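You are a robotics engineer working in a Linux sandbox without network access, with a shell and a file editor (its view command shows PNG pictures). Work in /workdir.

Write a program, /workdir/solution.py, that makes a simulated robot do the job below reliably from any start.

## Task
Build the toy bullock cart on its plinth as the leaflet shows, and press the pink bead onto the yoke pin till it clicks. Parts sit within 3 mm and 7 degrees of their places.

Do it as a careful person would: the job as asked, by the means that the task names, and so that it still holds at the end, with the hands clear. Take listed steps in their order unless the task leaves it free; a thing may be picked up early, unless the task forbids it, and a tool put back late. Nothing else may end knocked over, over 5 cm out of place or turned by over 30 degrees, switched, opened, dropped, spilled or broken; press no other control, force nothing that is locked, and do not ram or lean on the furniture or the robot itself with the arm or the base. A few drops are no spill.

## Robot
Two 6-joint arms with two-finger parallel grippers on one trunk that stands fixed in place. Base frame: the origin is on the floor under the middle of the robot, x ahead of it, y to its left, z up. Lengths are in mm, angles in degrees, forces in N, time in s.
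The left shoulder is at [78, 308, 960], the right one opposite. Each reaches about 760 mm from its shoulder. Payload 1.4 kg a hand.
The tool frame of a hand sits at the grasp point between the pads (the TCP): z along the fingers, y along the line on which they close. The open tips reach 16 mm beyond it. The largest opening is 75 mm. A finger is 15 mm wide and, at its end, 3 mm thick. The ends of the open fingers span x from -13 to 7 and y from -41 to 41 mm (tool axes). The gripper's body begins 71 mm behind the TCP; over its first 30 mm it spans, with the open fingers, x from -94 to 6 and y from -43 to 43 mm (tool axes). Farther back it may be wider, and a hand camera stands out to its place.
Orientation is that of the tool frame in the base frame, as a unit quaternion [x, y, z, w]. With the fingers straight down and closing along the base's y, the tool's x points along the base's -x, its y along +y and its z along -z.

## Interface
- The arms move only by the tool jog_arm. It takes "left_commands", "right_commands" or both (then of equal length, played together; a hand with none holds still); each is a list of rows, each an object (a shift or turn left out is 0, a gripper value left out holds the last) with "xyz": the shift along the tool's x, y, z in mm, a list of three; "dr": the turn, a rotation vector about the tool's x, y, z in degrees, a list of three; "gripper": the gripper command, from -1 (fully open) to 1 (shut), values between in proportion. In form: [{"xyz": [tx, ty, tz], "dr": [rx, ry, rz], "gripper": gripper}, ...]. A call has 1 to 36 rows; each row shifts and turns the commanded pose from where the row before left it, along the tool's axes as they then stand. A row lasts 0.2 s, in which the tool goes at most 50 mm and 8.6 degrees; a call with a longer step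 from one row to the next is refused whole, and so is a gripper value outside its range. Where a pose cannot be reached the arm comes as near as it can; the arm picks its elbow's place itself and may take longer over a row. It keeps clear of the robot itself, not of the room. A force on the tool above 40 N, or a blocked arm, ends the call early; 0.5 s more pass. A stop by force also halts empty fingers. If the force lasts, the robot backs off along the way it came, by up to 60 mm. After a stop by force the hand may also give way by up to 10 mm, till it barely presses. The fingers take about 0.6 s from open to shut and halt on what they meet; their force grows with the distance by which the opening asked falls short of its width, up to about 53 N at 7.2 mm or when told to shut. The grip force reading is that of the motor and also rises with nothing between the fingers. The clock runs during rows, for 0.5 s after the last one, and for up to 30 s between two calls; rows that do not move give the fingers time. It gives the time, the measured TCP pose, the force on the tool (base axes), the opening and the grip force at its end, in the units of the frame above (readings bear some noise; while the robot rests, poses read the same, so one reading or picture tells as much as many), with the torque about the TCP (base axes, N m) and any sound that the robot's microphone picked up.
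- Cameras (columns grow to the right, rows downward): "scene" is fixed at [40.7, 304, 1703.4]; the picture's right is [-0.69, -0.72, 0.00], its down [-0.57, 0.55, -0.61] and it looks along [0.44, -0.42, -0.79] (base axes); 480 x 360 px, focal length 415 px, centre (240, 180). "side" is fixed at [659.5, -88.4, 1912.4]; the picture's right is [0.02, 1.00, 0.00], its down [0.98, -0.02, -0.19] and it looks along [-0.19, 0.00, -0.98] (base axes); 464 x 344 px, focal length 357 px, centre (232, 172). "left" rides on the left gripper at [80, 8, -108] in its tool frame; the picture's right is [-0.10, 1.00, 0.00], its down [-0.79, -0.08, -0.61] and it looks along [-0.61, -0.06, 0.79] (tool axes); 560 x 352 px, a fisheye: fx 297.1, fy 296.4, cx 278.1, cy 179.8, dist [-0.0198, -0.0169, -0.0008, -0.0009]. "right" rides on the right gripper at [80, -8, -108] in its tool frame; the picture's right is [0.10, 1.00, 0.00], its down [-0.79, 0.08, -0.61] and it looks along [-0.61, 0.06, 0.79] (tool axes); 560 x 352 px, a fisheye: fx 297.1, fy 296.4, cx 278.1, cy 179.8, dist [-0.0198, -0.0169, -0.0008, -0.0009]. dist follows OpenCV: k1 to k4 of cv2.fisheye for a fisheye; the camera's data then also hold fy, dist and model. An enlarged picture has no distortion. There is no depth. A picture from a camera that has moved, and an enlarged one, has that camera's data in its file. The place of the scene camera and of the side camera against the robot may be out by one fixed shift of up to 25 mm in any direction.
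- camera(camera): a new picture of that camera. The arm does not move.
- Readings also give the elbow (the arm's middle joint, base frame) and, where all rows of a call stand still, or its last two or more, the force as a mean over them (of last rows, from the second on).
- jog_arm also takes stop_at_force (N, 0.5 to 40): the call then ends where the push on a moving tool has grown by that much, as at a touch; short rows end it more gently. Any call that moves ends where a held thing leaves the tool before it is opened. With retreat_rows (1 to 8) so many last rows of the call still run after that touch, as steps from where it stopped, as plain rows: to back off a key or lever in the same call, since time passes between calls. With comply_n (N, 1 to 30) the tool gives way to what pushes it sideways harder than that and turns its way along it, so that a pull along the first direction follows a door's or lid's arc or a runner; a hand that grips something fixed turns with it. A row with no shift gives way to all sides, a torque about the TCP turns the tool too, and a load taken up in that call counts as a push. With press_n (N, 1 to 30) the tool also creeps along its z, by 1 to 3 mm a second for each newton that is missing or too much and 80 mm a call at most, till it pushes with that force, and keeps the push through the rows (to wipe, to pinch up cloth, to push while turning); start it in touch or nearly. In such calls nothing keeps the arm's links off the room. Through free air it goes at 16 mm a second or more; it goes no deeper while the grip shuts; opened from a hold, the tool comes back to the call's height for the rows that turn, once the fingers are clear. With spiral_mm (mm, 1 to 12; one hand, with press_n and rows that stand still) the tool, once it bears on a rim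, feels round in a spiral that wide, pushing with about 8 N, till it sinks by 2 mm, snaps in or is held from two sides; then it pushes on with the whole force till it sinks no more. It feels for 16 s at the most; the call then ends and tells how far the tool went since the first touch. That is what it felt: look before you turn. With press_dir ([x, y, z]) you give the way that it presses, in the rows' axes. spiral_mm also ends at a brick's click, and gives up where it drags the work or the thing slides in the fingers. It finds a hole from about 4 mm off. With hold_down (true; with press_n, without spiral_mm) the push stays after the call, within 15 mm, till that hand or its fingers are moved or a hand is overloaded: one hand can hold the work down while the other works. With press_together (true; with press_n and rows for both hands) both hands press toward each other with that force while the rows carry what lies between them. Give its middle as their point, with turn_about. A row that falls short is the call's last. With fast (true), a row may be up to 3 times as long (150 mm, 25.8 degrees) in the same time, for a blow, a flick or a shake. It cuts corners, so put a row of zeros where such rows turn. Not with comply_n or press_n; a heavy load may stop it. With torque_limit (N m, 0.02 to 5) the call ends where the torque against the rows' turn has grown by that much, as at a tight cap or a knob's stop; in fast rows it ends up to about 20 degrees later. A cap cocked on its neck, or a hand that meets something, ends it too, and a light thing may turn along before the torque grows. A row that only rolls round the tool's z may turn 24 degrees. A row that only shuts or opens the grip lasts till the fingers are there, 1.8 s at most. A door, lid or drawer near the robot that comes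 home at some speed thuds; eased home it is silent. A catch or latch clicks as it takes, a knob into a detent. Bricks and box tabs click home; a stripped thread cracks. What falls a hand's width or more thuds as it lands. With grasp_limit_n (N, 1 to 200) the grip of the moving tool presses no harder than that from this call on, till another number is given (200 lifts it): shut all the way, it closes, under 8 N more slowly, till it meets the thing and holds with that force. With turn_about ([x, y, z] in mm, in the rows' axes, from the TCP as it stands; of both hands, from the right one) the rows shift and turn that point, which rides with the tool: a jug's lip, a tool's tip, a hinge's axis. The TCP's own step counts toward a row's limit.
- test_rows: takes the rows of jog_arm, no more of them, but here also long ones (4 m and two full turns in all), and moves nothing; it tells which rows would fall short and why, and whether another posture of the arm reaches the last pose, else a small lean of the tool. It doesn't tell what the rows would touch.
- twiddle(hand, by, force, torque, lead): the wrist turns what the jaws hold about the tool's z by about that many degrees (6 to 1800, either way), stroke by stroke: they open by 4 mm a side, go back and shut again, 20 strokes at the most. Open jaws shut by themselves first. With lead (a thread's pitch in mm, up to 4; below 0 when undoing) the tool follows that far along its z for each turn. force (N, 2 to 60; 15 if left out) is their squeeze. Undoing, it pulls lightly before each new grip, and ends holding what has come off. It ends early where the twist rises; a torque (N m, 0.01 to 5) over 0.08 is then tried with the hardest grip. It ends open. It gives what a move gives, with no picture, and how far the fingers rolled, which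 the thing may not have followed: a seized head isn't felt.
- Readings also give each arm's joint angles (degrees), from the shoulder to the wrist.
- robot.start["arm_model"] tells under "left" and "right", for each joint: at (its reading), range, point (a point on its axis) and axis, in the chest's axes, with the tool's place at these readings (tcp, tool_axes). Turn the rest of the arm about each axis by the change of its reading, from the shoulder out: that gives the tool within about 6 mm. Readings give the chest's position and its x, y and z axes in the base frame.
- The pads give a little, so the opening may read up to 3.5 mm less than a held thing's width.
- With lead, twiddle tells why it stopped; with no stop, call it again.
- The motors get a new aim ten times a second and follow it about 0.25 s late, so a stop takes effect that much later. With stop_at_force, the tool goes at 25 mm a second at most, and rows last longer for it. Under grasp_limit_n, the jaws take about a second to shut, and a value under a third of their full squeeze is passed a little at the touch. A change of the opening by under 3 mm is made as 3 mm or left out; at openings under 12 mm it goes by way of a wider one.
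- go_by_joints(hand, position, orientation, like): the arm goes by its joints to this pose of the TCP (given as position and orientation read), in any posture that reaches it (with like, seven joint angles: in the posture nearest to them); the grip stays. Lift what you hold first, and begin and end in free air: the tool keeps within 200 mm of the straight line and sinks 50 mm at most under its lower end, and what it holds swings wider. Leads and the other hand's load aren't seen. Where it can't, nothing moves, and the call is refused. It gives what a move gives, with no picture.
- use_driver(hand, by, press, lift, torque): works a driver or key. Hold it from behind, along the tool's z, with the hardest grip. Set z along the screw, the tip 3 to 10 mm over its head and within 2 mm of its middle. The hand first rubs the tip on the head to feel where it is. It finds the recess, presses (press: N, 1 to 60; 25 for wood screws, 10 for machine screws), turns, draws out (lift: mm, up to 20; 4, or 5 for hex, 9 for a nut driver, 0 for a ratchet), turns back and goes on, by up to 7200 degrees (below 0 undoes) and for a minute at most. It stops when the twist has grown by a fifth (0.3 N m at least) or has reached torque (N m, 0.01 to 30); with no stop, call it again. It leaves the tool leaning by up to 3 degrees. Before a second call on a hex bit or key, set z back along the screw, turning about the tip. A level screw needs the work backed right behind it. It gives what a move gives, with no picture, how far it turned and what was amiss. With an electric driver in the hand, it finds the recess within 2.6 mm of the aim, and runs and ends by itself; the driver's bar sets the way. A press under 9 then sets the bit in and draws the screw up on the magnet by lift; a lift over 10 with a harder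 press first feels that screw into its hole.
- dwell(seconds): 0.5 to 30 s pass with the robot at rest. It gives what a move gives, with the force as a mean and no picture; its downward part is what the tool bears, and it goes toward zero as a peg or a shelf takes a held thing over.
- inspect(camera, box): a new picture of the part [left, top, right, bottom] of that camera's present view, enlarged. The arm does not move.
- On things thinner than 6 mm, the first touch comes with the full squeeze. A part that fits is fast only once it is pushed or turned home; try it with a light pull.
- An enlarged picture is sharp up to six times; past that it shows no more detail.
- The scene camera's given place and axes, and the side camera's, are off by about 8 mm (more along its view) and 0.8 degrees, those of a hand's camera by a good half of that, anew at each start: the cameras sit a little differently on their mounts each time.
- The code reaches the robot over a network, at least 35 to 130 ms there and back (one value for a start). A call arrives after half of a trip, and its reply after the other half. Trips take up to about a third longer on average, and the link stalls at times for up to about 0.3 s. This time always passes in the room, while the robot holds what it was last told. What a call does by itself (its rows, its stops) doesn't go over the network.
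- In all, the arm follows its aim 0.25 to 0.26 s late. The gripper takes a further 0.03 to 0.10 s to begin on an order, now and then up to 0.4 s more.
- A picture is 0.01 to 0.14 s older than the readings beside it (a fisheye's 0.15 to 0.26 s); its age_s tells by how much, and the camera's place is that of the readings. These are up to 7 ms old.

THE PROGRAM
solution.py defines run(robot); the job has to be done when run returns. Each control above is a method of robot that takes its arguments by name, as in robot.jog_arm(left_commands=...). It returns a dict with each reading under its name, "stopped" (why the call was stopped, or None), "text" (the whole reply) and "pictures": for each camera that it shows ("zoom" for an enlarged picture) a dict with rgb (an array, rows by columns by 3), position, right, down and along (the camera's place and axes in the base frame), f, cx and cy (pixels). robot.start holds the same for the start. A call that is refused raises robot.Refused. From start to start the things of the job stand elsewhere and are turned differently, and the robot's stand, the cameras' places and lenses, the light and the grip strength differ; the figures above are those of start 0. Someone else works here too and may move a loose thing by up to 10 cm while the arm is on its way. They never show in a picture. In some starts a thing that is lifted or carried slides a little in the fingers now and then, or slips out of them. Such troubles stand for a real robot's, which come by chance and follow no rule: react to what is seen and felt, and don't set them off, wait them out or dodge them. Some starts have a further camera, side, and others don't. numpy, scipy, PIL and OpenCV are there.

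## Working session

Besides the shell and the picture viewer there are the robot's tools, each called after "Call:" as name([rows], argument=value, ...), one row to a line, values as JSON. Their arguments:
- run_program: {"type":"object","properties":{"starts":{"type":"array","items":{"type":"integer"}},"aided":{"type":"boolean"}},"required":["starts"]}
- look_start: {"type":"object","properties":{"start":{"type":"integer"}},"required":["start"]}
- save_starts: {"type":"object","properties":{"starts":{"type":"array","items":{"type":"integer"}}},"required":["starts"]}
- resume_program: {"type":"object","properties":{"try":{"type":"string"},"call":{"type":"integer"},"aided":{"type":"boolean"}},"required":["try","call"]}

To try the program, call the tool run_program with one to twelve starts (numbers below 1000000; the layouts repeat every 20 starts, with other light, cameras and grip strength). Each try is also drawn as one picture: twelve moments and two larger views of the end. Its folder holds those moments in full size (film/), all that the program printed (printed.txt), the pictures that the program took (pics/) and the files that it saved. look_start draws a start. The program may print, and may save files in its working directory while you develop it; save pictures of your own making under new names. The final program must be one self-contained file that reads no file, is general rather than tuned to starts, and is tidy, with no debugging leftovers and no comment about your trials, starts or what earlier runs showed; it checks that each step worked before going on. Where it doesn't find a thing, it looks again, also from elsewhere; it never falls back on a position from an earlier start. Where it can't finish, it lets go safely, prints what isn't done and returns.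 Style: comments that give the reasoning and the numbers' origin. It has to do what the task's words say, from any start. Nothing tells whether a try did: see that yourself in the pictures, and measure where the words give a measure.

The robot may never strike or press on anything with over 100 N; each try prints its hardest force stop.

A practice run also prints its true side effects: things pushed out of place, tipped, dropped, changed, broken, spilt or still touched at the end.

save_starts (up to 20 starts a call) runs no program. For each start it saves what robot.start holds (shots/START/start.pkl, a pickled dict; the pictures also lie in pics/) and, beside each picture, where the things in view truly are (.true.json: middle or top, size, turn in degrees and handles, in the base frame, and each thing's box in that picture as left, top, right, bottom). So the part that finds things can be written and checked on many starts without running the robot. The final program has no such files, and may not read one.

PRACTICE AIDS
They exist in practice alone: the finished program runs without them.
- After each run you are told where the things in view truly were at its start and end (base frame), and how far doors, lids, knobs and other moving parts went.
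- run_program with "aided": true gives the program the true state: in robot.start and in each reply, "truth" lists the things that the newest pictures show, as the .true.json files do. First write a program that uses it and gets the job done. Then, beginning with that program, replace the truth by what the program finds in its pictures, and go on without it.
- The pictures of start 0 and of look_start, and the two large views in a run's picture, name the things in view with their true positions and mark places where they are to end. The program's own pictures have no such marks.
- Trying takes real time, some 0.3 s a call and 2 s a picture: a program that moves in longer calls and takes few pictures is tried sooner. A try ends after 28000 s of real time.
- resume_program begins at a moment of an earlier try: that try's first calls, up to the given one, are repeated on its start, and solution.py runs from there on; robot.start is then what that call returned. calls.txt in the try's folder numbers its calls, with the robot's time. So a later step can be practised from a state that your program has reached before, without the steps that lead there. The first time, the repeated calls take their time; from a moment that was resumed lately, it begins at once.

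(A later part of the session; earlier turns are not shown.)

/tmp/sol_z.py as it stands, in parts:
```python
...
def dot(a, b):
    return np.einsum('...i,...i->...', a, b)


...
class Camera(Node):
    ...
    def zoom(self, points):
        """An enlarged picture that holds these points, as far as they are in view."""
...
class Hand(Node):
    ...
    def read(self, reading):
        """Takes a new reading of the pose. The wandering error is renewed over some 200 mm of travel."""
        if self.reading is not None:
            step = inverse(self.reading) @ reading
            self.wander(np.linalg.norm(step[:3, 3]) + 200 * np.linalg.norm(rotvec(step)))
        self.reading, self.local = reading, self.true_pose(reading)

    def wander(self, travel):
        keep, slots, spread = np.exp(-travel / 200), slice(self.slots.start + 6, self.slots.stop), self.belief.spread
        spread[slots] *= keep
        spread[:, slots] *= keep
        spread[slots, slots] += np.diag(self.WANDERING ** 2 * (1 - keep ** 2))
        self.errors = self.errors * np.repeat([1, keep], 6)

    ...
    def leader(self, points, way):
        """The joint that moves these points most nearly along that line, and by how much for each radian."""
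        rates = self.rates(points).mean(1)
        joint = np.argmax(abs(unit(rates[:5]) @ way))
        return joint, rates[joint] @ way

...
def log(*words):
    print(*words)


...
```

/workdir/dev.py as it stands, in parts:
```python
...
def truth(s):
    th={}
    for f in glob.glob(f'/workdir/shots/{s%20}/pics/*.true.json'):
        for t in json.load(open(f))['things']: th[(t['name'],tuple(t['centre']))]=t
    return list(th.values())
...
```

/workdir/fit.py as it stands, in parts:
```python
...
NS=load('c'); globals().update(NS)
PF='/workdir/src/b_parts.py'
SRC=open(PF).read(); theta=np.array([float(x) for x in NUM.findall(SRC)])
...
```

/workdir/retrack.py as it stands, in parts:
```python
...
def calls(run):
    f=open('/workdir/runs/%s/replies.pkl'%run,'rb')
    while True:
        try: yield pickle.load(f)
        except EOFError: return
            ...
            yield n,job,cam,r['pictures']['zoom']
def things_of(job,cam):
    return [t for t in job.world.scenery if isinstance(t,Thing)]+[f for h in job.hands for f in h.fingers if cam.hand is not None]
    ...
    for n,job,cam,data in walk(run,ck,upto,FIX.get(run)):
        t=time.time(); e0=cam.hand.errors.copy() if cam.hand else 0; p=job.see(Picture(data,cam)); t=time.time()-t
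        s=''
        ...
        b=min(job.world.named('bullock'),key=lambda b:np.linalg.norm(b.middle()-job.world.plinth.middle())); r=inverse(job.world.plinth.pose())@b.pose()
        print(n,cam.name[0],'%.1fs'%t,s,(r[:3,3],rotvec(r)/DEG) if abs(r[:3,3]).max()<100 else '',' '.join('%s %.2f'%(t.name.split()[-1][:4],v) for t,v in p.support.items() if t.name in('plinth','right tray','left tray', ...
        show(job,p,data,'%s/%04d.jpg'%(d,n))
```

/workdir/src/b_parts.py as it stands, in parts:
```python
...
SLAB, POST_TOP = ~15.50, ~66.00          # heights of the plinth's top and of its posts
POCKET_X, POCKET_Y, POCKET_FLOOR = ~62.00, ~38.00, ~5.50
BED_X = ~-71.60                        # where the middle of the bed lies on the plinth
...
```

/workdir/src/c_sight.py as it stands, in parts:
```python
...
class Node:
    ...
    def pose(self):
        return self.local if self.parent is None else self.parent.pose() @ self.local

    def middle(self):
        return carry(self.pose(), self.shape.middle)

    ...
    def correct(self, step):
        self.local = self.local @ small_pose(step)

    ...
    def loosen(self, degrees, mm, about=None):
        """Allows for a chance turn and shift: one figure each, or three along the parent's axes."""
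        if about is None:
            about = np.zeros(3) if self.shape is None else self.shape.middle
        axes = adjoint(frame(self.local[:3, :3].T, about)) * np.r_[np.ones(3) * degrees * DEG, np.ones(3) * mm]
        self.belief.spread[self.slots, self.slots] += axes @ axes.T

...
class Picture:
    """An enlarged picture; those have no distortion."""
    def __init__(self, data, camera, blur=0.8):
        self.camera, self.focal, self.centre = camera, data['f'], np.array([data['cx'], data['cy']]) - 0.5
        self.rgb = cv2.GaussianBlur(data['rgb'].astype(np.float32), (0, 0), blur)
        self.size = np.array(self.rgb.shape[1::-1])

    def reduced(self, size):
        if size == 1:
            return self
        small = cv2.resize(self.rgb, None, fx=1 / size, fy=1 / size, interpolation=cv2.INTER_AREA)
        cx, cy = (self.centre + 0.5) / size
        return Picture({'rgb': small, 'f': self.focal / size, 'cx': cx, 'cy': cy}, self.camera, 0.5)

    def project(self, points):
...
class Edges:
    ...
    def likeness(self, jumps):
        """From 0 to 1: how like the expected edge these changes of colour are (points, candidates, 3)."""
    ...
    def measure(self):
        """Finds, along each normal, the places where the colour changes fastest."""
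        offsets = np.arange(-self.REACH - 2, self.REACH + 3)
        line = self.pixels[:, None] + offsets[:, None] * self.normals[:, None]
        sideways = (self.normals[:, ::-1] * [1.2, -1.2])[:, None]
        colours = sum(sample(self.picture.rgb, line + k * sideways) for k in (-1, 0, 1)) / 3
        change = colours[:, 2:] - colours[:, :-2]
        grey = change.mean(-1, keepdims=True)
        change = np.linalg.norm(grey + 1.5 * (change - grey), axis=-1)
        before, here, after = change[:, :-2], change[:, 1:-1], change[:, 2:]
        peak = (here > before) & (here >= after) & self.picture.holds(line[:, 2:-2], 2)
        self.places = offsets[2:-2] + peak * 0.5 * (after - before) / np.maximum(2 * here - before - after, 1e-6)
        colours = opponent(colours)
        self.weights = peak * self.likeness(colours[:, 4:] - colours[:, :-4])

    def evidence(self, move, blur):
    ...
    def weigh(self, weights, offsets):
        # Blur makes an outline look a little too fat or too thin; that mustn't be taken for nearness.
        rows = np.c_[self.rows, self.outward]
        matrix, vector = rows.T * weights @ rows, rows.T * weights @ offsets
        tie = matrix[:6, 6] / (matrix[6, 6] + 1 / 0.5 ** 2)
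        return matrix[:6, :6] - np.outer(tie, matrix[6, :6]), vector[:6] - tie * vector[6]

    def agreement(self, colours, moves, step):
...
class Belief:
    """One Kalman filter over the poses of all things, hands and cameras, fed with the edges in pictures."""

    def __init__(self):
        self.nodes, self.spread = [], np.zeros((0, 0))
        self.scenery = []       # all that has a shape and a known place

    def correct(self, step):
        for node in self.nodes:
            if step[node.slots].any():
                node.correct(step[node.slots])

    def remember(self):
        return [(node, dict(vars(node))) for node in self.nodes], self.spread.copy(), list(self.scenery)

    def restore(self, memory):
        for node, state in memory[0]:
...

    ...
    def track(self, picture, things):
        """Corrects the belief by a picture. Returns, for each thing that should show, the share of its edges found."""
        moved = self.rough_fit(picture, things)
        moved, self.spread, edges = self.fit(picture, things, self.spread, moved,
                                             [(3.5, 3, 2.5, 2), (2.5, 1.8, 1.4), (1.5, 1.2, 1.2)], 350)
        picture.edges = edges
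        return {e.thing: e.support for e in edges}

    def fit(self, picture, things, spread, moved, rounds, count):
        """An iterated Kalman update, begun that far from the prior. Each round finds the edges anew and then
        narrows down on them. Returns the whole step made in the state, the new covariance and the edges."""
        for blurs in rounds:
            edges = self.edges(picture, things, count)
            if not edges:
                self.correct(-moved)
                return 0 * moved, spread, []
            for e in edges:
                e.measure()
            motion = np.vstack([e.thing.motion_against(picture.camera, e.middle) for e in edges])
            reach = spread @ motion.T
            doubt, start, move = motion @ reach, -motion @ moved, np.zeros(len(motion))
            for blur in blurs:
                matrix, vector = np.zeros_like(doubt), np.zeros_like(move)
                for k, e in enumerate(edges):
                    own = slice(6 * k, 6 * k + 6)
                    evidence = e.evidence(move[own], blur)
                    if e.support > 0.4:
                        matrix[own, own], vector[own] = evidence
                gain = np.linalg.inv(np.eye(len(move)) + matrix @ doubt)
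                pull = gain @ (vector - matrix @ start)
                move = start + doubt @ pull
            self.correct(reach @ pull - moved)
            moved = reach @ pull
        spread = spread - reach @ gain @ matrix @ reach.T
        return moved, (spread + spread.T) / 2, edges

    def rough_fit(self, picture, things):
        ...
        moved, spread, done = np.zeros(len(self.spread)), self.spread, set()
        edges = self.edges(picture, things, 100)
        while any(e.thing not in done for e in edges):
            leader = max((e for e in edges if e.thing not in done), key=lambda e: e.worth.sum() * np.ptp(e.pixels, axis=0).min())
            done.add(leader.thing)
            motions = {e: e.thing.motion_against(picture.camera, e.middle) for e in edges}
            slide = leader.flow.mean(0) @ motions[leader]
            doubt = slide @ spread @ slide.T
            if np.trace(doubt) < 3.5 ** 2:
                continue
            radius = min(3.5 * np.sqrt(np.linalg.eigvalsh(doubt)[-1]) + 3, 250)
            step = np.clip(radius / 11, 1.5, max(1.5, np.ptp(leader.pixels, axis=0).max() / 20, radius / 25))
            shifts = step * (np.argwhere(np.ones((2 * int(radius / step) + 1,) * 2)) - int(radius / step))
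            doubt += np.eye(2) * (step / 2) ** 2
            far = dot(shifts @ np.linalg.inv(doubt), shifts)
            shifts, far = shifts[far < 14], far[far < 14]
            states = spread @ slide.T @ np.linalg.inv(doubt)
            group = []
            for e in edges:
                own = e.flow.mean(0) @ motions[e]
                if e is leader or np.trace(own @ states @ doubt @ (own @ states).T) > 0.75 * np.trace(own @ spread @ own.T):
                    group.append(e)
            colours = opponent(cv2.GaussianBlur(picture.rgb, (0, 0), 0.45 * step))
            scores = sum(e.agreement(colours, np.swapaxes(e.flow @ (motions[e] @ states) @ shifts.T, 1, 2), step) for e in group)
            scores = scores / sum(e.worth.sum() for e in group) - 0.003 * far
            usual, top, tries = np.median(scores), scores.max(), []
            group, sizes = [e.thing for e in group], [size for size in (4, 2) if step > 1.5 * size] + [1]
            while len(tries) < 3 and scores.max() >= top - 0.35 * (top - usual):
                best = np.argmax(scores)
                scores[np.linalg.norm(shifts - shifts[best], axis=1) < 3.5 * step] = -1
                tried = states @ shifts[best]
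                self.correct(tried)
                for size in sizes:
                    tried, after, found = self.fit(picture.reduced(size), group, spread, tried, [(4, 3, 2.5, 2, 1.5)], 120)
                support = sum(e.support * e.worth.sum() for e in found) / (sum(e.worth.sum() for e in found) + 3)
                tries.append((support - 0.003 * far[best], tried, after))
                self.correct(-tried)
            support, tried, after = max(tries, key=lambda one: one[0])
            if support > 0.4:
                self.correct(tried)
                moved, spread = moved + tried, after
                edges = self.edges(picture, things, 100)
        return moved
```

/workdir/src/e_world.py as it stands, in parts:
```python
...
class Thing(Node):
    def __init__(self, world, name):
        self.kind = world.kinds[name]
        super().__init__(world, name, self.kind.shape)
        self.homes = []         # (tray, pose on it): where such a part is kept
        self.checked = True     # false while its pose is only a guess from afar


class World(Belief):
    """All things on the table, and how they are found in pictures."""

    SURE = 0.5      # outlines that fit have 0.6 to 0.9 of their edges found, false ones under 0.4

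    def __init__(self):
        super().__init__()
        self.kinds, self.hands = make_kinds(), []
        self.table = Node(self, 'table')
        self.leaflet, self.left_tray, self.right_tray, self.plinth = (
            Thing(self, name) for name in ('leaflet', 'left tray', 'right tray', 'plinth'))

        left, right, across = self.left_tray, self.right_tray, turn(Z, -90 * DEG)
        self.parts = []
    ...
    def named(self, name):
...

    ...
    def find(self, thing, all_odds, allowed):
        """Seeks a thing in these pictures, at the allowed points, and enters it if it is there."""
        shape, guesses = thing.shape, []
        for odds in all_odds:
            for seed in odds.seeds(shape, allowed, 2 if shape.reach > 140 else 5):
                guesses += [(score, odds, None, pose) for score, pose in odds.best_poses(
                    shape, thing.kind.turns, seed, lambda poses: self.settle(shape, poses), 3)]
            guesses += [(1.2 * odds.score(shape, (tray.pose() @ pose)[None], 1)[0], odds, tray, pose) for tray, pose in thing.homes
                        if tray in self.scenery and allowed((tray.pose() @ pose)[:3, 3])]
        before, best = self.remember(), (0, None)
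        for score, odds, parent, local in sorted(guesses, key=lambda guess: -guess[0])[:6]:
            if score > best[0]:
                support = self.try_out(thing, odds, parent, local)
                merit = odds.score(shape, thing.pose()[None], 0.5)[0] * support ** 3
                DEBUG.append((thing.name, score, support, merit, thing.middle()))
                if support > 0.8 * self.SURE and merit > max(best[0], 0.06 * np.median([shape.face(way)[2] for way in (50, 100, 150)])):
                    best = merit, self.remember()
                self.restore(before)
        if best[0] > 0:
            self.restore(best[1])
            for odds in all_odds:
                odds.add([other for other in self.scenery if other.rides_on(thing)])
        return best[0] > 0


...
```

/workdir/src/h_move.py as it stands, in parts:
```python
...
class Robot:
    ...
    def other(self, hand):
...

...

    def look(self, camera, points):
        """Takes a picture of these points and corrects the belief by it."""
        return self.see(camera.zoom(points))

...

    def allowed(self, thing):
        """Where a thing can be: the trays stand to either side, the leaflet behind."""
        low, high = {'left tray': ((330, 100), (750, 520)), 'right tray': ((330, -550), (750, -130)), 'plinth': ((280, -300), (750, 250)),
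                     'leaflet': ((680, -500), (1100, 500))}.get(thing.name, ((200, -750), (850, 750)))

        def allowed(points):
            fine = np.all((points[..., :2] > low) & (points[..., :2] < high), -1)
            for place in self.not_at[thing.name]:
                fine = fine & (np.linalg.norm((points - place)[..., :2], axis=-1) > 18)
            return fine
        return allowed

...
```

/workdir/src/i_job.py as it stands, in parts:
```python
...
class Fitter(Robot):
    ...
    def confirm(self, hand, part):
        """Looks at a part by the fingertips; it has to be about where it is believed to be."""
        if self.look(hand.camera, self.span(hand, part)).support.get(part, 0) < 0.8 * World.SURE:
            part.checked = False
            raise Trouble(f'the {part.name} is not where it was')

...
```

```bash
cd /workdir && python - <<'E'
import re
p='src/c_sight.py'; s=open(p).read()
s=s.replace("""        self.size = np.array(self.rgb.shape[1::-1])

    def reduced""","""        self.size, self.smaller = np.array(self.rgb.shape[1::-1]), {1: self}
        # Most of a picture is plain, so the median change of colour is its grain.
        self.grain = max(1.2, np.median(np.linalg.norm(self.rgb[::5, 2::3] - self.rgb[::5, :-2:3], axis=-1)) ** 0.6 * 1.25)

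    def reduced""")
s=s.replace("""        if size == 1:
            return self
        small = cv2.resize(self.rgb, None, fx=1 / size, fy=1 / size, interpolation=cv2.INTER_AREA)
        cx, cy = (self.centre + 0.5) / size
        return Picture({'rgb': small, 'f': self.focal / size, 'cx': cx, 'cy': cy}, self.camera, 0.5)
""","""        if size not in self.smaller:
            small = cv2.resize(self.rgb, None, fx=1 / size, fy=1 / size, interpolation=cv2.INTER_AREA)
            cx, cy = (self.centre + 0.5) / size
            self.smaller[size] = Picture({'rgb': small, 'f': self.focal / size, 'cx': cx, 'cy': cy}, self.camera, 0.5)
        return self.smaller[size]
""")
s=s.replace("""        self.weights = peak * self.likeness(colours[:, 4:] - colours[:, :-4])
""","""        self.weights = peak * self.likeness(colours[:, 4:] - colours[:, :-4]) / (1 + (4 * self.picture.grain / (here + 0.01)) ** 4)
""")
s=s.replace("""        # Blur makes an outline look a little too fat or too thin; that mustn't be taken for nearness.
        rows = np.c_[self.rows, self.outward]
        matrix, vector = rows.T * weights @ rows, rows.T * weights @ offsets
        tie = matrix[:6, 6] / (matrix[6, 6] + 1 / 0.5 ** 2)
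        return matrix[:6, :6] - np.outer(tie, matrix[6, :6]), vector[:6] - tie * vector[6]
""","""        # Blur makes an outline half a pixel too fat or thin, and a model's size is known to 0.7 % only;
        # neither must be taken for nearness.
        rows = np.c_[self.rows, 0.5 * self.outward, 0.007 * dot(self.normals, self.pixels - self.pixels.mean(0))]
        matrix, vector = rows.T * weights @ rows, rows.T * weights @ offsets
        tie = matrix[:6, 6:] @ np.linalg.inv(matrix[6:, 6:] + np.eye(2))
        return matrix[:6, :6] - tie @ matrix[6:, :6], vector[:6] - tie @ vector[6:]
""")
s=s.replace("""            if np.trace(doubt) < 3.5 ** 2:
                continue
""","""            rows = leader.rows @ motions[leader]
            scatter = np.sqrt(np.quantile(dot(rows @ spread, rows), 0.8))
            if scatter < 2.5:
                continue
""")
s=s.replace("""            group, sizes = [e.thing for e in group], [size for size in (4, 2) if step > 1.5 * size] + [1]
""","""            sizes = [size for size in (4, 2) if scatter > 3 * size and np.ptp(leader.pixels, axis=0).max() > 25 * size] + [1]
            group = [e.thing for e in group]
""")
s=s.replace("""                self.correct(-tried)
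            support, tried""","""                self.correct(-tried)
                if support > self.GOOD:
                    break
            support, tried""")
s=s.replace("""fed with the edges in pictures.\"\"\"
""","""fed with the edges in pictures.\"\"\"

    GOOD, FAIR = 0.62, 0.4      # outlines that fit have 0.6 to 0.9 of their edges found, false ones mostly under 0.35
""")
s=s.replace("if e.support > 0.4:","if e.support > self.FAIR - 0.05 * blur:").replace("if support > 0.4:","if support > self.FAIR:")
s=s.replace("(1.5, 1.2, 1.2)], 350)","(1.5, 1.2, 1.2)], 450)")
open(p,'w').write(s)

p='src/h_move.py'; s=open(p).read()
a=s.index("    def look(self"); b=s.index("    def allowed(self")
s=s[:a]+'''    def look(self, camera, points, *focus):
        """Takes a picture of these points and corrects the belief by it."""
        return self.see(camera.zoom(points), focus)

    def see(self, picture, focus):
        """If a thing in focus doesn't fit, the picture is read again, allowing for a small and then a large jolt."""
        world = self.world
        things = [thing for thing in world.scenery if isinstance(thing, Thing) and (not focus or thing.shape.reach > 140 or any(
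            np.linalg.norm(thing.middle() - other.middle()) < other.shape.reach + 60 for other in focus))]
        things += [finger for hand in self.hands for finger in hand.fingers if picture.camera.hand is not None]
        before, best, strays = world.remember(), (-np.inf,), []
        for jolt in (0, 1, 3):
            for hand in self.hands:     # the joints have some play even at rest
                hand.wander(0.7 + 12 * jolt ** 2 * (hand is picture.camera.hand or hand.held in focus))
            for thing in strays:
                thing.jolt(jolt)
            support = world.track(picture, things)
            worth = sum(support.get(thing, world.FAIR) for thing in focus) - 0.03 * jolt
            if worth > best[0]:
                best = worth, support, world.remember(), picture.edges
            world.restore(before)
            strays += [thing for thing in focus if support.get(thing, 1) < world.GOOD - 0.05 * (jolt > 0) and thing not in strays]
            if all(best[1].get(thing, 1) >= world.GOOD - 0.07 * (jolt > 0) for thing in focus):
                break
        world.restore(best[2])
        picture.support, picture.edges, picture.jolt = best[1], best[3], jolt
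        return picture

'''+s[b:]
open(p,'w').write(s)

p='src/e_world.py'; s=open(p).read()
s=s.replace("""        self.checked = True     # false while its pose is only a guess from afar
""","""        self.checked = True     # false while its pose is only a guess from afar

    def jolt(self, size):
        \"\"\"Allows for a push: what lies loose slides and turns; what is held or fitted may tilt, too.\"\"\"
        if self.parent is None:
            level = 0.03 if self.shape.reach > 140 else 0.4
            self.loosen(size * np.array([level, level, 1]) * 150 / (60 + self.shape.reach), size * np.array([2.5, 2.5, level]))
        else:
            self.loosen(2.5 * size, 1.2 * size)
""")
s=s.replace("""    SURE = 0.5      # outlines that fit have 0.6 to 0.9 of their edges found, false ones under 0.4

""","").replace("0.8 * self.SURE","self.FAIR")
open(p,'w').write(s)
p='src/i_job.py'; s=open(p).read()
s=s.replace("0.8 * World.SURE","World.FAIR")
open(p,'w').write(s)
p='src/b_parts.py'; s=open(p).read()
s=s.replace("~62.00, ~38.00, ~5.50","~62.00, ~38.00, ~9.50")
open(p,'w').write(s)
p='retrack.py'; s=open(p).read()
s=s.replace("p=job.see(Picture(data,cam)); t=","p=job.see(Picture(data,cam),focus_of(job)); t=").replace("print(n,cam.name[0],'%.1fs'%t,","print(n,cam.name[0],'%.1fs j%d'%(t,p.jolt),")
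s=s.replace("def things_of","""def focus_of(job):
    w=job.world; tips=[h.pose()[:3,3] for h in job.hands]
    b=min(w.named('bullock'),key=lambda b:np.linalg.norm(b.middle()-tips[1]))
    return [b]+[w.plinth]*int(np.linalg.norm(b.middle()-w.plinth.middle())<150)
def things_of""")
open('retrack.py','w').write(s)
E
grep -n "remember\|restore" src/*.py | head -20; time python retrack.py 022_start3 52 160 | cut -c1-200; time python retrack.py 022_start1 37 120 | cut -c1-200
```

```text
src/c_sight.py:229:    def remember(self):
src/c_sight.py:232:    def restore(self, memory):
src/e_world.py:188:        before, best = self.remember(), (0, None)
src/e_world.py:195:                    best = merit, self.remember()
src/e_world.py:196:                self.restore(before)
src/e_world.py:198:            self.restore(best[1])
src/h_move.py:117:        before, best, strays = world.remember(), (-np.inf,), []
src/h_move.py:126:                best = worth, support, world.remember(), picture.edges
src/h_move.py:127:            world.restore(before)
src/h_move.py:131:        world.restore(best[2])
src/h_move.py:192:        world, place, before = self.world, thing.middle(), self.world.remember()
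src/h_move.py:197:            world.restore(before)
54 r 0.4s j0 [ 2.2 -0.8  2.3] [-6.5 -3.5  0.8]  tray 0.73 bull 0.70 bull 0.73 plin 0.66
56 r 0.2s j0 [ 2.5 -0.9  2.6] [-6.  -1.9  1.2]  tray 0.61 bull 0.55 bull 0.68
61 r 0.4s j0 [ 2.3 -0.8  3.1] [-4.6 -0.4  0.1]  tray 0.76 bull 0.71 plin 0.72
63 r 0.3s j0 [ 1.3 -0.7  3. ] [-8.4 -0.2 -0.8] (array([ 65.2, -39.1,  37. ]), array([ 1.6, -0.7,  0.5])) tray 0.86 bull 0.71 plin 0.72
66 r 0.2s j0 [ 1.2 -1.1  2.8] [-9.2 -1.6  1.2] (array([ 61.8, -35.2,  25.4]), array([0.5, 0.4, 0.1])) bull 0.63 plin 0.76
67 l 0.6s j0 [-1.5 -0.2 -2. ] [-8.1  1.2 -1.1] (array([ 61.6, -35.3,  22.9]), array([ 0.8, -0.2,  0.2])) tray 0.69 bull 0.67 plin 0.76
75 r 0.2s j0 [ 0.8 -1.1  2.9] [-7.1 -2.3  1.7] (array([ 60.3, -37.3,  25.1]), array([ 0.3,  2.3, -0. ])) bull 0.64 plin 0.70
76 l 0.5s j0 [-1.5 -0.1 -2. ] [-7.7  1.4 -1.2] (array([ 58.8, -37.2,  21.4]), array([0.2, 1.8, 0. ])) tray 0.74 bull 0.66 plin 0.72
85 r 0.3s j0 [ 0.9 -1.   3. ] [-6.5 -3.   1.7] (array([ 61. , -37.6,  21.7]), array([-0.1,  3.1,  0.7])) bull 0.63 plin 0.70
86 l 0.5s j0 [-1.5 -0.2 -1.9] [-7.   1.4 -0.7] (array([ 59.7, -37.7,  18. ]), array([-0.2,  2.7,  0.7])) tray 0.77 bull 0.67 plin 0.72
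89 r 0.3s j0 [ 1.3 -1.1  3. ] [-5.6 -3.2  0.9] (array([ 60. , -39.2,  20.5]), array([-0.9,  3.3,  0.4])) bull 0.63 plin 0.76
90 l 0.4s j0 [-1.5 -0.3 -1.9] [-6.6  1.3 -0.2] (array([ 59.5, -39.3,  17.9]), array([-0.9,  2.8,  0.4])) tray 0.77 bull 0.68 plin 0.73
98 r 0.3s j0 [ 1.  -0.9  2.9] [-6.3 -3.2  1.9] (array([ 64.2, -37.4,  13.1]), array([0.2, 0.9, 0.3])) bull 0.64 plin 0.68
99 l 0.5s j0 [-1.2 -0.1 -1.9] [-7.3  1.2 -0.4] (array([ 62.5, -37.4,   9.6]), array([-0.2,  0.7,  0.3])) tray 0.82 bull 0.64 plin 0.68
101 r 0.5s j1 [ 1.2 -1.4  3.1] [-5.1 -4.2  1.6] (array([ 62.3, -37.5,  10.2]), array([0.2, 0.3, 0. ])) bull 0.57 plin 0.73
102 l 0.6s j0 [-1.3 -0.3 -1.9] [-7.3  1.4 -0.2] (array([ 62.2, -37.3,   9. ]), array([ 0.1, -0.1, -0. ])) tray 0.84 bull 0.65 plin 0.68
105 r 1.0s j3 [ 1.8 -1.2  2.6] [-5.  -3.1  0.2] (array([ 78.4, -36.1,  -7. ]), array([ 0.7, -3.6, -1.1])) bull 0.14 plin 0.75
106 l 1.8s j3 [-1.3 -0.1 -2. ] [-6.4  1.9 -0.8] (array([ 61.9, -32.6,   8.1]), array([ 2. , -0.1, -0.4])) tray 0.80 bull 0.63 plin 0.68
112 r 0.3s j0 [ 1.4 -0.9  2.8] [-5.3 -2.3  1.3] (array([ 61.9, -37.5,   8.9]), array([ 0.4, -0.1, -0.4])) bull 0.73 plin 0.71
114 r 0.5s j1 [ 1.7 -1.   2.4] [-5.3 -2.9  0.2] (array([ 61. , -37.5,   9.2]), array([ 0.2,  0.5, -0.6])) bull 0.67 plin 0.71
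117 r 0.2s j0 [ 1.9 -1.   2.6] [-4.6 -2.3 -0.3] (array([ 61.2, -37.6,   9.5]), array([ 0. ,  0.5, -0.6])) bull 0.67 plin 0.72
125 r 0.3s j0 [ 1.1 -0.6  2.7] [-5.7 -2.7  0.5] (array([ 63.7, -38.4,  43.7]), array([-1.2, -0.7,  0.3])) bull 0.69 plin 0.67
127 r 0.5s j0 [ 1.8 -1.   3.1] [-5.7 -5.   1.7] (array([69.4, 42.8, 36.4]), array([-0. , -0.8, -1.3])) tray 0.56 bull 0.72 plin 0.74
130 r 0.5s j1 [ 1.9 -1.4  3. ] [-5.8 -4.9  1.6] (array([63.1, 38.7, 25.6]), array([0.2, 0. , 0. ])) tray 0.87 bull 0.66 plin 0.69
131 l 0.6s j0 [ 0.1  0.1 -2.5] [-6.6  4.  -0.1] (array([62.7, 38.2, 24.3]), array([ 0.1, -0.5,  0. ])) tray 0.72 bull 0.69 plin 0.68
137 r 0.4s j0 [ 1.9 -1.5  3.4] [-5.6 -3.5  0.8] (array([60.4, 37.6, 20. ]), array([-0.1,  0.4,  0.2])) tray 0.89 bull 0.67 plin 0.68
138 l 0.5s j0 [ 0.1  0.1 -2.4] [-6.3  4.1 -0.2] (array([60.1, 37.1, 18.9]), array([-0.1, -0.1,  0.2])) tray 0.75 bull 0.71 plin 0.65
142 r 0.2s j0 [ 1.7 -1.2  3.2] [-5.  -4.3 -0.6] (array([60.6, 39.2, 19.3]), array([ 0.4, -0.1, -0.2])) tray 0.87 bull 0.64 plin 0.72
143 l 0.4s j0 [ 0.1  0.  -2.5] [-6.5  4.2  0.3] (array([60.5, 39.1, 19.1]), array([ 0.4, -0.3, -0.2])) tray 0.75 bull 0.69 plin 0.66
147 r 0.2s j0 [ 1.7 -1.2  3.2] [-5.2 -4.2 -1.3] (array([60.8, 38.3, 19.4]), array([ 0.2, -0.1, -0.2])) tray 0.87 bull 0.64 plin 0.75
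148 l 0.4s j0 [ 0.1  0.1 -2.5] [-6.9  4.3 -0.1] (array([60.7, 38.2, 19.1]), array([ 0.2, -0.3, -0.2])) tray 0.76 bull 0.70 plin 0.66
151 r 0.3s j0 [ 2.1 -0.8  3.2] [-5.8 -4.6  0.4] (array([63.5, 38.6, 11.6]), array([ 0.2,  0.4, -0.4])) tray 0.89 bull 0.66 plin 0.68
152 l 0.6s j0 [ 0.1  0.1 -2.5] [-7.1  4.2 -0.5] (array([62.7, 38.1, 10. ]), array([ 0.4,  0.1, -0.3])) tray 0.67 bull 0.71 plin 0.67
155 r 0.3s j0 [ 1.9 -0.8  3.2] [-5.9 -4.2 -0.4] (array([63. , 38.1, 10.7]), array([-0.2, -0. , -0.3])) tray 0.89 bull 0.70 plin 0.77
156 l 0.5s j0 [ 0.1  0.1 -2.5] [-7.2  3.9 -0.4] (array([62.7, 38. , 10. ]), array([-0.3, -0.1, -0.3])) tray 0.75 bull 0.75 plin 0.67
39 r 0.2s j0 [ 0.   0.9 -2.2] [-19.3  -2.3  -0.9]  tray 0.91 bull 0.72
41 r 0.2s j0 [ 0.1  0.7 -2.2] [-19.4  -0.7  -1.1]  tray 0.89 bull 0.71
48 r 0.2s j0 [-0.1  0.6 -2.3] [-19.6  -3.3  -1. ]  tray 0.91 bull 0.69
52 r 0.2s j0 [-0.1  0.5 -2.3] [-20.2  -4.   -2.6]  tray 0.91 bull 0.69
54 r 0.3s j0 [-0.1  0.4 -2.4] [-17.3  -6.9   1.5]  tray 0.63 bull 0.77 plin 0.76
56 r 0.3s j0 [-0.1  0.5 -2.1] [-18.   -5.4  -0.3]  tray 0.64 bull 0.72 plin 0.73
63 r 0.3s j0 [-0.2  0.8 -2. ] [-17.5  -4.5   1.2]  tray 0.68 bull 0.71 plin 0.69
69 r 0.3s j0 [-0.8  1.  -2.2] [-17.   -6.2   2.5]  tray 0.69 bull 0.72 plin 0.74
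73 r 0.3s j0 [-0.6  0.9 -2.2] [-17.2  -5.7   2.2]  tray 0.67 bull 0.72 plin 0.75
77 r 0.3s j0 [-1.6  0.7 -2.1] [-17.2  -5.3   3.5]  tray 0.72 bull 0.72 plin 0.82
80 r 0.2s j0 [-1.8  0.8 -2.1] [-17.2  -2.2   2.5]  tray 0.72 bull 0.77 plin 0.76
84 r 0.3s j0 [ 0.2  1.3 -2.2] [-20.   -7.2   1.4]  tray 0.72 bull 0.73 plin 0.82
86 r 0.3s j0 [-0.1  0.9 -2.3] [-18.2  -8.2   2.2]  tray 0.72 bull 0.71 plin 0.77
92 r 0.4s j0 [ 0.3  0.6 -2.1] [-19.   -7.5   0.5]  tray 0.73 bull 0.68 plin 0.73
94 r 0.4s j0 [ 0.6  0.8 -2.1] [-19.1  -6.3   0.7]  tray 0.78 bull 0.69 plin 0.74
96 r 0.4s j0 [ 1.   0.8 -2.2] [-19.4  -7.8   1.5]  tray 0.82 bull 0.63 plin 0.64
100 r 0.5s j0 [ 1.   0.8 -2.2] [-19.4  -6.9   0.9]  tray 0.75 bull 0.62 plin 0.72
102 r 0.3s j0 [ 0.7  1.  -2.1] [-19.3  -7.3   0.7]  tray 0.73 bull 0.63 plin 0.72
105 r 0.4s j0 [ 0.9  1.  -2.3] [-19.5  -8.    1.9]  tray 0.74 bull 0.63 plin 0.80
107 r 0.4s j0 [ 1.   0.6 -2. ] [-18.8  -8.3   2.8]  tray 0.77 bull 0.63 plin 0.75
109 r 0.4s j0 [ 0.9  0.8 -2.4] [-18.7  -7.6   1.9]  tray 0.75 bull 0.64 plin 0.79
119 r 0.4s j0 [ 1.   0.5 -2.3] [-18.3  -7.3   2. ]  tray 0.76 bull 0.64 plin 0.70
real	0m17.410s
user	0m33.875s
sys	0m0.265s

real	0m8.175s
user	0m15.832s
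sys	0m0.147s
```

```bash
cd /workdir && cat t_survey.py t_plan.py; python - <<'E'
import dev,numpy as np
for s in range(20):
    t=dev.truth(s); print(s,' | '.join('%s %d,%d,%d'%(x['name'].split()[-1][:5],*x['centre']) for x in t if x['name'].split()[-1] in('linchpin','bullock','churn','plinth','bed')))
E
```

```text
import sys,time; sys.path.insert(0,'/workdir')
from dev import *
from kin0 import picT
globals().update(load('e'))
W0=World(); mem=W0.remember()
cam=Node(W0,'scene'); mem=W0.remember()
def survey(s,cn='scene',verbose=False):
    W=W0; W.restore(mem); d='/workdir/runs/%s_start%d/'%('010' if s<10 else '011',s); t0=time.time()
    P={k:pk(d+cn+'_'+k)['pic'] for k in 'LMR'}
    T=picT(P['L']); cam.put(None,frame(Rotation.from_matrix(T[:3,:3]).as_matrix(),T[:3,3]),.8,14)
    pics={k:Picture(P[k],cam) for k in P}
    for k in P: pics[k].raw=P[k]['rgb']
    raw=pk('/workdir/shots/%d/start'%s)['pictures'][cn]; pw=Picture(raw,cam); pw.raw=raw['rgb']; pics['W']=pw
    W.see_table(pics.values()); res={}
    odds={k:Odds(pics[k],W.scenery) for k in P}; O=list(odds.values())
    reg=lambda x0,x1,y0,y1:(lambda p:(p[...,0]>x0)&(p[...,0]<x1)&(p[...,1]>y0)&(p[...,1]<y1))
    del DEBUG[:]
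    res['lt']=W.find(W.left_tray,O,reg(350,750,100,500))
    res['rt']=W.find(W.right_tray,O,reg(350,750,-550,-150))
    res['pl']=W.find(W.plinth,O,reg(300,750,-250,200))
    for k in P: W.track(pics[k],[t for t in W.scenery if t is not W.table])
    res['lf']=W.find(W.leaflet,[Odds(pw,W.scenery)],lambda p:(p[...,0]>700)&(p[...,0]<1100)&(abs(p[...,1])<500))
    W.see_table(pics.values()); O=[Odds(pics[k],W.scenery) for k in P]
    t1=time.time()
    for th in W.parts[len(W.racked):]: W.find(th,O,reg(250,850,-750,650))
    out='%d %.1f %.1f '%(s,t1-t0,time.time()-t1)+' '.join(k for k,v in res.items() if not v)+' missing: '+' '.join(t.name for t in W.parts if t not in W.scenery)
    for t in truth(s):
        for nm in('plinth','bed','linchpin','bullock','churn'):
            if t['name'].endswith(nm):
                c=[(np.linalg.norm(p.middle()[:2]-t['centre'][:2]),np.degrees(np.arccos(min(1,p.pose()[2,2]))),np.degrees(np.arctan2(p.pose()[1,0],p.pose()[0,0]))) for p in W.scenery if p.name==nm]
                if c:
                    e,tl,yw=min(c); yw=(yw-t['yaw']+180)%360-180
                    if e>30 or abs(tl-t['tilt'])>20 or (nm in('plinth','bed','bullock') and t['tilt']<5 and abs(yw)>8): out+=' | %s off %.0f tilt %.0f/%.0f yaw %.0f'%(nm,e,tl,t['tilt'],yw)
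    out+=' table %s %s'%(carry(W.table.pose(),W.table.shape.points.min(0)*[1,0,0])[0].round(),(W.table.shape.points[:,1].min().round(),W.table.shape.points[:,1].max().round()))
    print(out.replace('np.float64',''),flush=True)
    if verbose:
        for n,a,b,c,m in DEBUG: print('   %-10s %7.0f %.2f %7.0f'%(n,a,b,c),m.round())
    return pics
if __name__=='__main__':
    ss=[int(a) for a in sys.argv[2:]]; ims=[]
    for s in ss:
        pics=survey(s,sys.argv[1],len(ss)==1)
        ims+=[overlay(W0,pics[k],W0.scenery,flip=False) for k in 'LMRW']
    sheet(ims,'out',2 if len(ss)==1 else 4,760 if len(ss)==1 else 480)
import sys,time; sys.path.insert(0,'/workdir')
from dev import *
globals().update(load('g'))
t=time.time(); W=World(); print('world',time.time()-t, len(HAND_BALLS))
for n,k in W.kinds.items():
    if k.pinches:
        t=time.time(); g=Grasps(k); print(n,g.tools.shape[:2],np.unique(g.widths.round(1)),'%.1f s'%(time.time()-t))
0 plint 581,-77,777 | linch 542,373,755 | linch 416,55,755 | bullo 675,-431,798 | bed 610,218,782 | churn 359,-366,753
1 plint 547,-51,777 | linch 442,191,761 | linch 537,113,755 | bullo 702,-401,798 | bed 603,295,782 | churn 349,-358,752
2 plint 533,16,777 | linch 386,473,755 | linch 490,464,755 | bullo 595,-436,798 | bed 560,318,782 | churn 449,-499,753
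3 plint 536,-126,777 | linch 503,370,755 | linch 469,56,755 | bullo 642,-453,798 | bed 610,218,782 | churn 695,-544,768
4 plint 588,-34,777 | linch 421,424,746 | linch 377,110,746 | bullo 631,-539,753 | bed 612,268,782 | churn 455,-385,775
5 plint 569,-23,777 | linch 529,416,755 | linch 445,373,755 | bullo 639,-353,798 | bed 669,259,782 | churn 604,-495,768
6 plint 483,-84,777 | linch 396,226,755 | linch 529,372,746 | bullo 760,-540,753 | bed 616,215,782 | churn 362,-357,753
7 plint 521,11,777 | linch 385,380,760 | linch 505,472,755 | bullo 465,-368,798 | bed 560,318,782 | churn 415,-341,775
8 plint 481,38,777 | linch 358,173,755 | linch 335,407,746 | bullo 648,-417,753 | bed 565,352,782 | churn 386,-328,775
9 plint 455,43,777 | linch 481,214,755 | linch 462,517,755 | bullo 555,-338,798 | bed 510,368,782 | churn 251,-246,753
10 plint 510,71,777 | linch 409,205,755 | linch 373,522,755 | bullo 634,-352,798 | bed 560,368,782 | churn 421,-287,775
11 plint 480,-100,777 | linch 525,80,746 | linch 428,372,760 | bullo 622,-449,798 | bed 569,238,782 | churn 399,-441,775
12 plint 473,11,777 | linch 348,467,755 | linch 304,470,755 | bullo 647,-212,753 | bed 510,318,782 | churn 239,-261,752
13 plint 510,15,777 | linch 484,464,755 | linch 423,474,755 | bullo 626,-421,798 | bed 610,318,782 | churn 420,-440,768
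14 plint 542,5,777 | linch 382,327,746 | linch 405,470,755 | bullo 675,-335,798 | bed 612,314,782 | churn 460,-335,775
15 plint 544,66,777 | linch 492,206,755 | linch 481,547,746 | bullo 581,-279,798 | bed 619,376,782 | churn 451,-280,775
16 plint 480,20,777 | linch 339,393,760 | linch 325,159,755 | bullo 603,-502,779 | bed 511,323,782 | churn 253,-366,753
17 plint 457,21,777 | linch 299,282,755 | linch 309,163,755 | bullo 649,-362,779 | bed 510,318,782 | churn 370,-485,753
18 plint 520,62,777 | linch 501,539,746 | linch 402,362,760 | bullo 672,-392,782 | bed 610,372,782 | churn 350,-304,752
19 plint 549,-22,777 | linch 397,335,755 | linch 404,422,755 | bullo 767,-397,753 | bed 610,268,782 | churn 348,-249,752
```

```bash
cd /workdir && cat > /tmp/n2.py <<'E'
import sys,re; sys.path.insert(0,'/workdir')
from retrack import *
rows=[]
for run in('022_start3','022_start1'):
    C=list(calls(run)); req={}
    for l in open('runs/%s/log.txt'%run):
        m=re.match(r'\[(\d+) .*trim \[\[.*\]\] \[(.*)\] False',l)
        if m: req[int(m[1])+1]=np.array(m[2].split(),float)
    def q(r,h):
        a=np.array(r[h+'_joint angles']); s=1 if h=='left' else -1
        return np.array([-s*a[0],a[1],a[3],a[4],s*(a[5]-90),-s*a[6]])
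    last=None
    for n,(name,k,r) in enumerate(C):
        if 'left_joint angles' in r and name!='inspect':
            if n in req and name=='jog_arm':
                h='left' if 'left_commands' in k else 'right'; rows.append((req[n],q(r,h)-q(last,h)))
            last=r
    if run=='022_start3': print(C[46][2]['text'][:900]); print(C[47][2]['right_grip_width'])
R=np.array(rows)
for j in range(6):
    a,b=R[:,0,j],R[:,1,j]; m=abs(a)>0.03; o=np.argsort(abs(a[m]))
    print('J%d'%(j+1),'unasked moves',(abs(b[~m])>0.15).sum(),'of',(~m).sum(),' '.join('%d>%d'%(round(abs(x)*100),round(y*np.sign(x)*10)) for x,y in zip(a[m][o],b[m][o])))
E
python /tmp/n2.py
```

```text
t: 95.3
left_position: [120.6, 529.2, 1039.6]
left_orientation: [-0.607, 0.79, 0.053, 0.062]
left_ft_force: [0.8, -0.3, 0.2]
left_moment: [0.02, 0.01, 0.02]
left_grip_width: 75.0
left_finger_force: 0.0
left_joint angles: [-74.9, -5.1, 0.0, 94.9, 80.8, 90.5, 0.1]
left_elbow: [59.1, 297.0, 1223.1]
right_position: [490.0, -87.6, 856.4]
right_orientation: [-0.488, 0.845, 0.095, 0.2]
right_ft_force: [0.6, -0.3, -0.8]
right_moment: [0.01, -0.02, 0.01]
right_grip_width: 0.0
right_finger_force: 41.6
right_joint angles: [24.7, 37.6, 0.0, 83.6, 36.5, 77.2, -32.8]
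right_elbow: [223.9, -223.9, 1169.1]
right joints allow a turn about the tool's z of: [150.0, -80.0]
chest position: [-0.1, 0.0, 960.0]
chest axes: [[1.0, 0.0, 0.0], [0.0, 1.0, 0.0], [0.0, 0.0, 1.0]]
stopped in row 7 (right hand): the held thing left the tool; the commanded pose is now the measured one
0.0
J1 unasked moves 119 of 369 41>-5 44>0 44>3 58>2 102>6
J2 unasked moves 6 of 250 6>3 32>3 32>6 33>2 33>1 34>4 35>5 36>4 36>2 36>6 37>9 37>8 37>1 37>0 38>2 38>1 39>9 39>2 40>1 40>1 42>3 42>0 42>5 43>1 43>-1 44>1 44>5 45>8 45>0 46>0 46>3 47>5 48>-1 48>1 49>7 49>7 49>1 50>7 51>4 52>0 52>12 52>0 53>4 53>7 55>-10 56>6 56>1 57>5 57>9 58>0 58>10 59>3 59>1 59>6 59>10 59>8 59>0 60>3 60>15 61>2 62>1 63>-2 64>8 64>9 64>-2 64>1 64>0 66>4 66>2 66>2 67>2 67>1 68>0 68>0 68>1 69>1 69>1 69>0 69>1 70>0 72>4 72>0 74>0 74>2 74>0 74>7 74>0 74>0 75>3 75>0 75>0 75>0 75>0 75>0 75>0 76>0 77>3 77>0 80>3 81>1 81>0 84>1 85>1 85>6 86>6 86>1 88>17 97>2 99>4 103>2 109>0 110>0 112>0 113>1 117>2 118>7 118>0 119>0 119>0 119>1 133>4 136>9 142>4 143>5
J3 unasked moves 55 of 333 15>0 15>2 16>6 17>-1 18>1 23>0 23>4 25>1 26>3 31>7 31>4 33>3 33>1 34>4 35>3 37>7 38>7 40>3 44>8 46>0 46>3 49>0 56>7 63>12 93>7 97>4 98>11 112>0 125>14 141>8 143>3 148>9 155>6 155>14 160>10 164>20 184>24 188>13 199>26 260>23 304>31
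J4 unasked moves 15 of 86 4>1 5>0 5>0 5>0 5>0 5>0 5>1 5>1 5>1 5>-1 5>0 5>0 5>0 5>0 5>2 6>3 6>1 6>0 6>2 6>0 7>1 7>0 7>2 7>0 7>1 7>0 7>3 7>1 8>3 8>3 8>1 8>8 8>1 8>7 8>0 8>5 8>0 9>1 9>1 9>1 9>2 9>3 9>1 10>5 10>3 10>1 10>2 10>6 10>1 10>0 11>0 11>3 11>0 11>0 11>1 11>4 11>1 11>1 11>1 11>1 12>4 12>2 12>8 12>0 12>1 13>1 13>0 14>1 14>0 14>3 14>1 14>4 14>2 14>2 14>6 14>5 14>3 14>1 15>4 15>2 15>1 15>2 15>1 15>2 15>3 15>4 15>5 16>6 16>3 16>4 16>0 17>2 17>3 17>2 17>0 17>0 17>0 17>2 17>1 17>7 18>1 18>1 18>2 18>2 18>3 19>-2 19>6 20>7 20>4 20>2 20>0 21>5 21>5 21>2 21>4 21>1 21>3 21>0 22>1 22>6 22>0 22>2 23>0 23>1 23>7 24>2 24>6 24>2 25>6 25>5 25>3 25>3 25>2 26>3 26>4 26>4 26>4 27>0 27>-5 27>4 27>1 28>2 28>3 28>0 28>1 28>5 29>2 29>4 29>4 29>8 30>4 31>0 31>0 31>3 31>4 31>4 31>6 31>0 32>-1 32>1 33>6 33>0 34>0 34>4 34>5 34>6 35>5 35>6 35>6 35>2 36>3 36>-1 36>7 37>4 37>4 37>2 37>4 38>2 39>0 39>7 39>3 39>-1 39>0 39>0 40>-3 40>2 40>0 40>6 40>5 41>1 41>7 42>7 42>2 42>5 42>7 42>4 42>3 43>2 43>0 43>28 43>0 43>-1 44>8 44>0 45>6 45>1 45>-1 45>-4 45>4 46>4 47>0 47>2 47>7 48>0 49>0 50>4 50>0 50>1 51>2 51>0 51>6 52>0 52>0 52>10 54>3 54>5 54>4 56>0 57>1 57>10 57>0 58>0 58>5 59>8 59>1 59>7 60>6 60>0 62>5 63>7 64>10 65>2 66>1 66>7 66>1 69>2 70>2 73>7 74>1 74>6 76>1 77>2 79>8 80>3 80>5 81>4 84>5 86>3 86>2 86>0 86>0 87>1 92>10 92>5 93>6 95>9 96>3 96>0 98>4 103>14 104>0 104>-1 108>0 108>0 108>1 109>1 114>1 114>0 121>9 122>9 123>-9 124>11 126>5 139>5 148>13 161>9 184>14 242>22
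J5 unasked moves 5 of 55 4>1 4>2 4>1 4>0 4>1 4>0 5>1 5>1 5>1 5>0 5>1 5>1 5>2 5>0 6>0 6>1 6>1 6>4 6>2 6>0 6>1 7>0 7>1 7>1 7>2 7>1 7>0 7>1 7>1 7>3 7>3 8>1 8>3 8>2 8>2 8>2 9>1 9>1 10>9 10>1 10>1 10>5 11>1 11>1 11>1 11>2 11>3 11>1 12>2 12>4 12>1 13>1 13>2 13>2 13>3 13>1 13>-4 14>3 14>1 14>1 14>1 15>3 15>0 15>3 15>1 16>0 16>2 16>3 16>2 16>1 16>3 17>3 17>2 17>0 17>0 17>2 17>3 17>2 17>4 17>3 17>1 18>3 18>2 18>3 18>6 18>2 18>1 19>2 19>2 19>1 20>1 20>3 20>3 20>2 20>2 21>5 21>2 21>2 21>3 21>2 22>1 22>2 22>3 22>2 22>3 23>3 23>5 23>2 23>3 23>4 23>1 23>3 23>-1 23>3 23>4 24>5 24>2 24>1 25>3 25>2 25>2 26>3 26>3 26>2 26>1 27>4 27>4 27>4 28>4 28>3 28>3 28>2 28>2 29>2 29>3 29>2 29>5 30>1 30>2 30>0 30>4 31>2 31>1 31>2 31>3 32>1 32>1 32>1 32>4 32>3 32>5 32>2 33>3 33>5 33>0 33>3 33>3 34>5 34>4 34>3 35>3 35>4 35>3 35>4 36>2 36>5 36>4 37>2 37>4 37>3 37>3 37>1 37>0 38>2 39>5 39>10 39>5 39>5 39>1 40>4 40>2 41>1 41>5 41>5 41>4 42>2 42>5 42>2 42>4 43>2 44>3 44>4 44>5 44>2 45>1 45>6 45>3 45>2 46>3 46>3 46>2 46>0 46>5 47>10 47>5 48>5 48>5 49>7 49>5 49>6 49>5 49>5 50>4 50>3 51>7 51>3 51>1 51>5 51>5 51>5 52>10 52>7 52>6 52>5 53>7 54>4 54>5 54>3 55>5 55>4 55>0 55>8 55>3 55>4 56>8 56>3 56>5 57>1 57>4 57>5 57>0 58>5 58>6 59>6 59>4 60>4 60>7 60>0 60>5 60>0 61>11 61>5 61>7 61>6 61>5 61>11 62>5 62>6 63>6 63>11 63>5 63>6 63>2 64>10 64>7 64>3 64>4 64>4 64>7 67>3 67>9 68>5 69>4 69>6 69>6 70>-1 71>5 71>12 71>5 71>14 71>2 72>5 72>6 72>3 72>7 72>6 73>4 74>3 74>4 74>7 75>4 75>11 75>6 80>5 81>6 81>3 81>4 81>5 83>5 83>1 85>8 86>5 86>6 86>4 87>7 89>2 89>7 95>10 96>8 97>9 99>1 113>11 116>4 145>3 147>10 166>14 170>5 198>16 220>2
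J6 unasked moves 3 of 142 5>1 5>1 5>1 7>2 7>1 7>2 7>1 8>1 9>2 10>2 10>1 10>0 10>3 10>1 10>0 10>2 11>1 11>1 11>0 11>1 11>1 11>0 11>3 11>2 11>1 11>0 12>1 12>0 12>1 12>1 12>2 12>2 12>2 12>1 12>2 12>2 12>0 12>1 12>0 12>1 13>2 13>3 13>2 13>1 13>1 13>1 13>1 14>1 14>2 14>3 14>0 14>3 14>1 14>2 14>2 14>1 14>1 15>1 15>3 15>0 15>2 15>1 15>3 15>1 15>-2 15>3 15>3 16>3 16>4 16>1 16>1 16>3 16>0 16>4 16>1 17>2 17>2 17>2 17>1 17>1 18>4 18>4 18>4 18>1 18>4 18>1 18>4 18>4 19>2 19>1 19>1 19>3 20>2 20>3 20>2 20>2 20>4 21>2 21>3 21>2 21>3 21>2 21>3 21>1 21>3 21>2 22>2 22>3 22>3 22>1 22>3 22>3 22>2 22>2 23>3 23>1 23>3 23>1 24>3 24>3 24>5 24>2 24>3 24>-1 24>3 24>1 24>2 25>2 25>2 25>5 25>3 25>3 26>3 26>3 26>2 27>5 27>1 27>4 27>2 27>2 27>3 27>2 28>2 28>3 28>4 28>2 29>3 29>0 29>5 29>3 30>5 30>3 30>1 31>3 31>2 31>4 31>3 31>3 31>3 31>3 32>3 32>3 32>2 33>8 33>4 33>5 34>2 35>2 35>0 35>4 35>3 35>5 35>2 36>3 36>3 36>3 36>5 36>0 36>3 36>3 36>2 36>3 37>5 38>3 38>3 38>3 38>4 38>3 39>3 40>4 41>6 42>5 43>4 43>1 44>3 44>8 44>3 45>2 47>6 47>5 48>6 48>3 48>7 49>5 50>6 50>5 52>5 53>2 54>4 55>5 57>6 58>7 58>4 59>4 60>4 60>5 62>8 70>6 71>6 74>4 77>7 80>8 82>6 88>9 92>4 96>5 114>3 121>12 137>9 173>11 210>17 280>23
```

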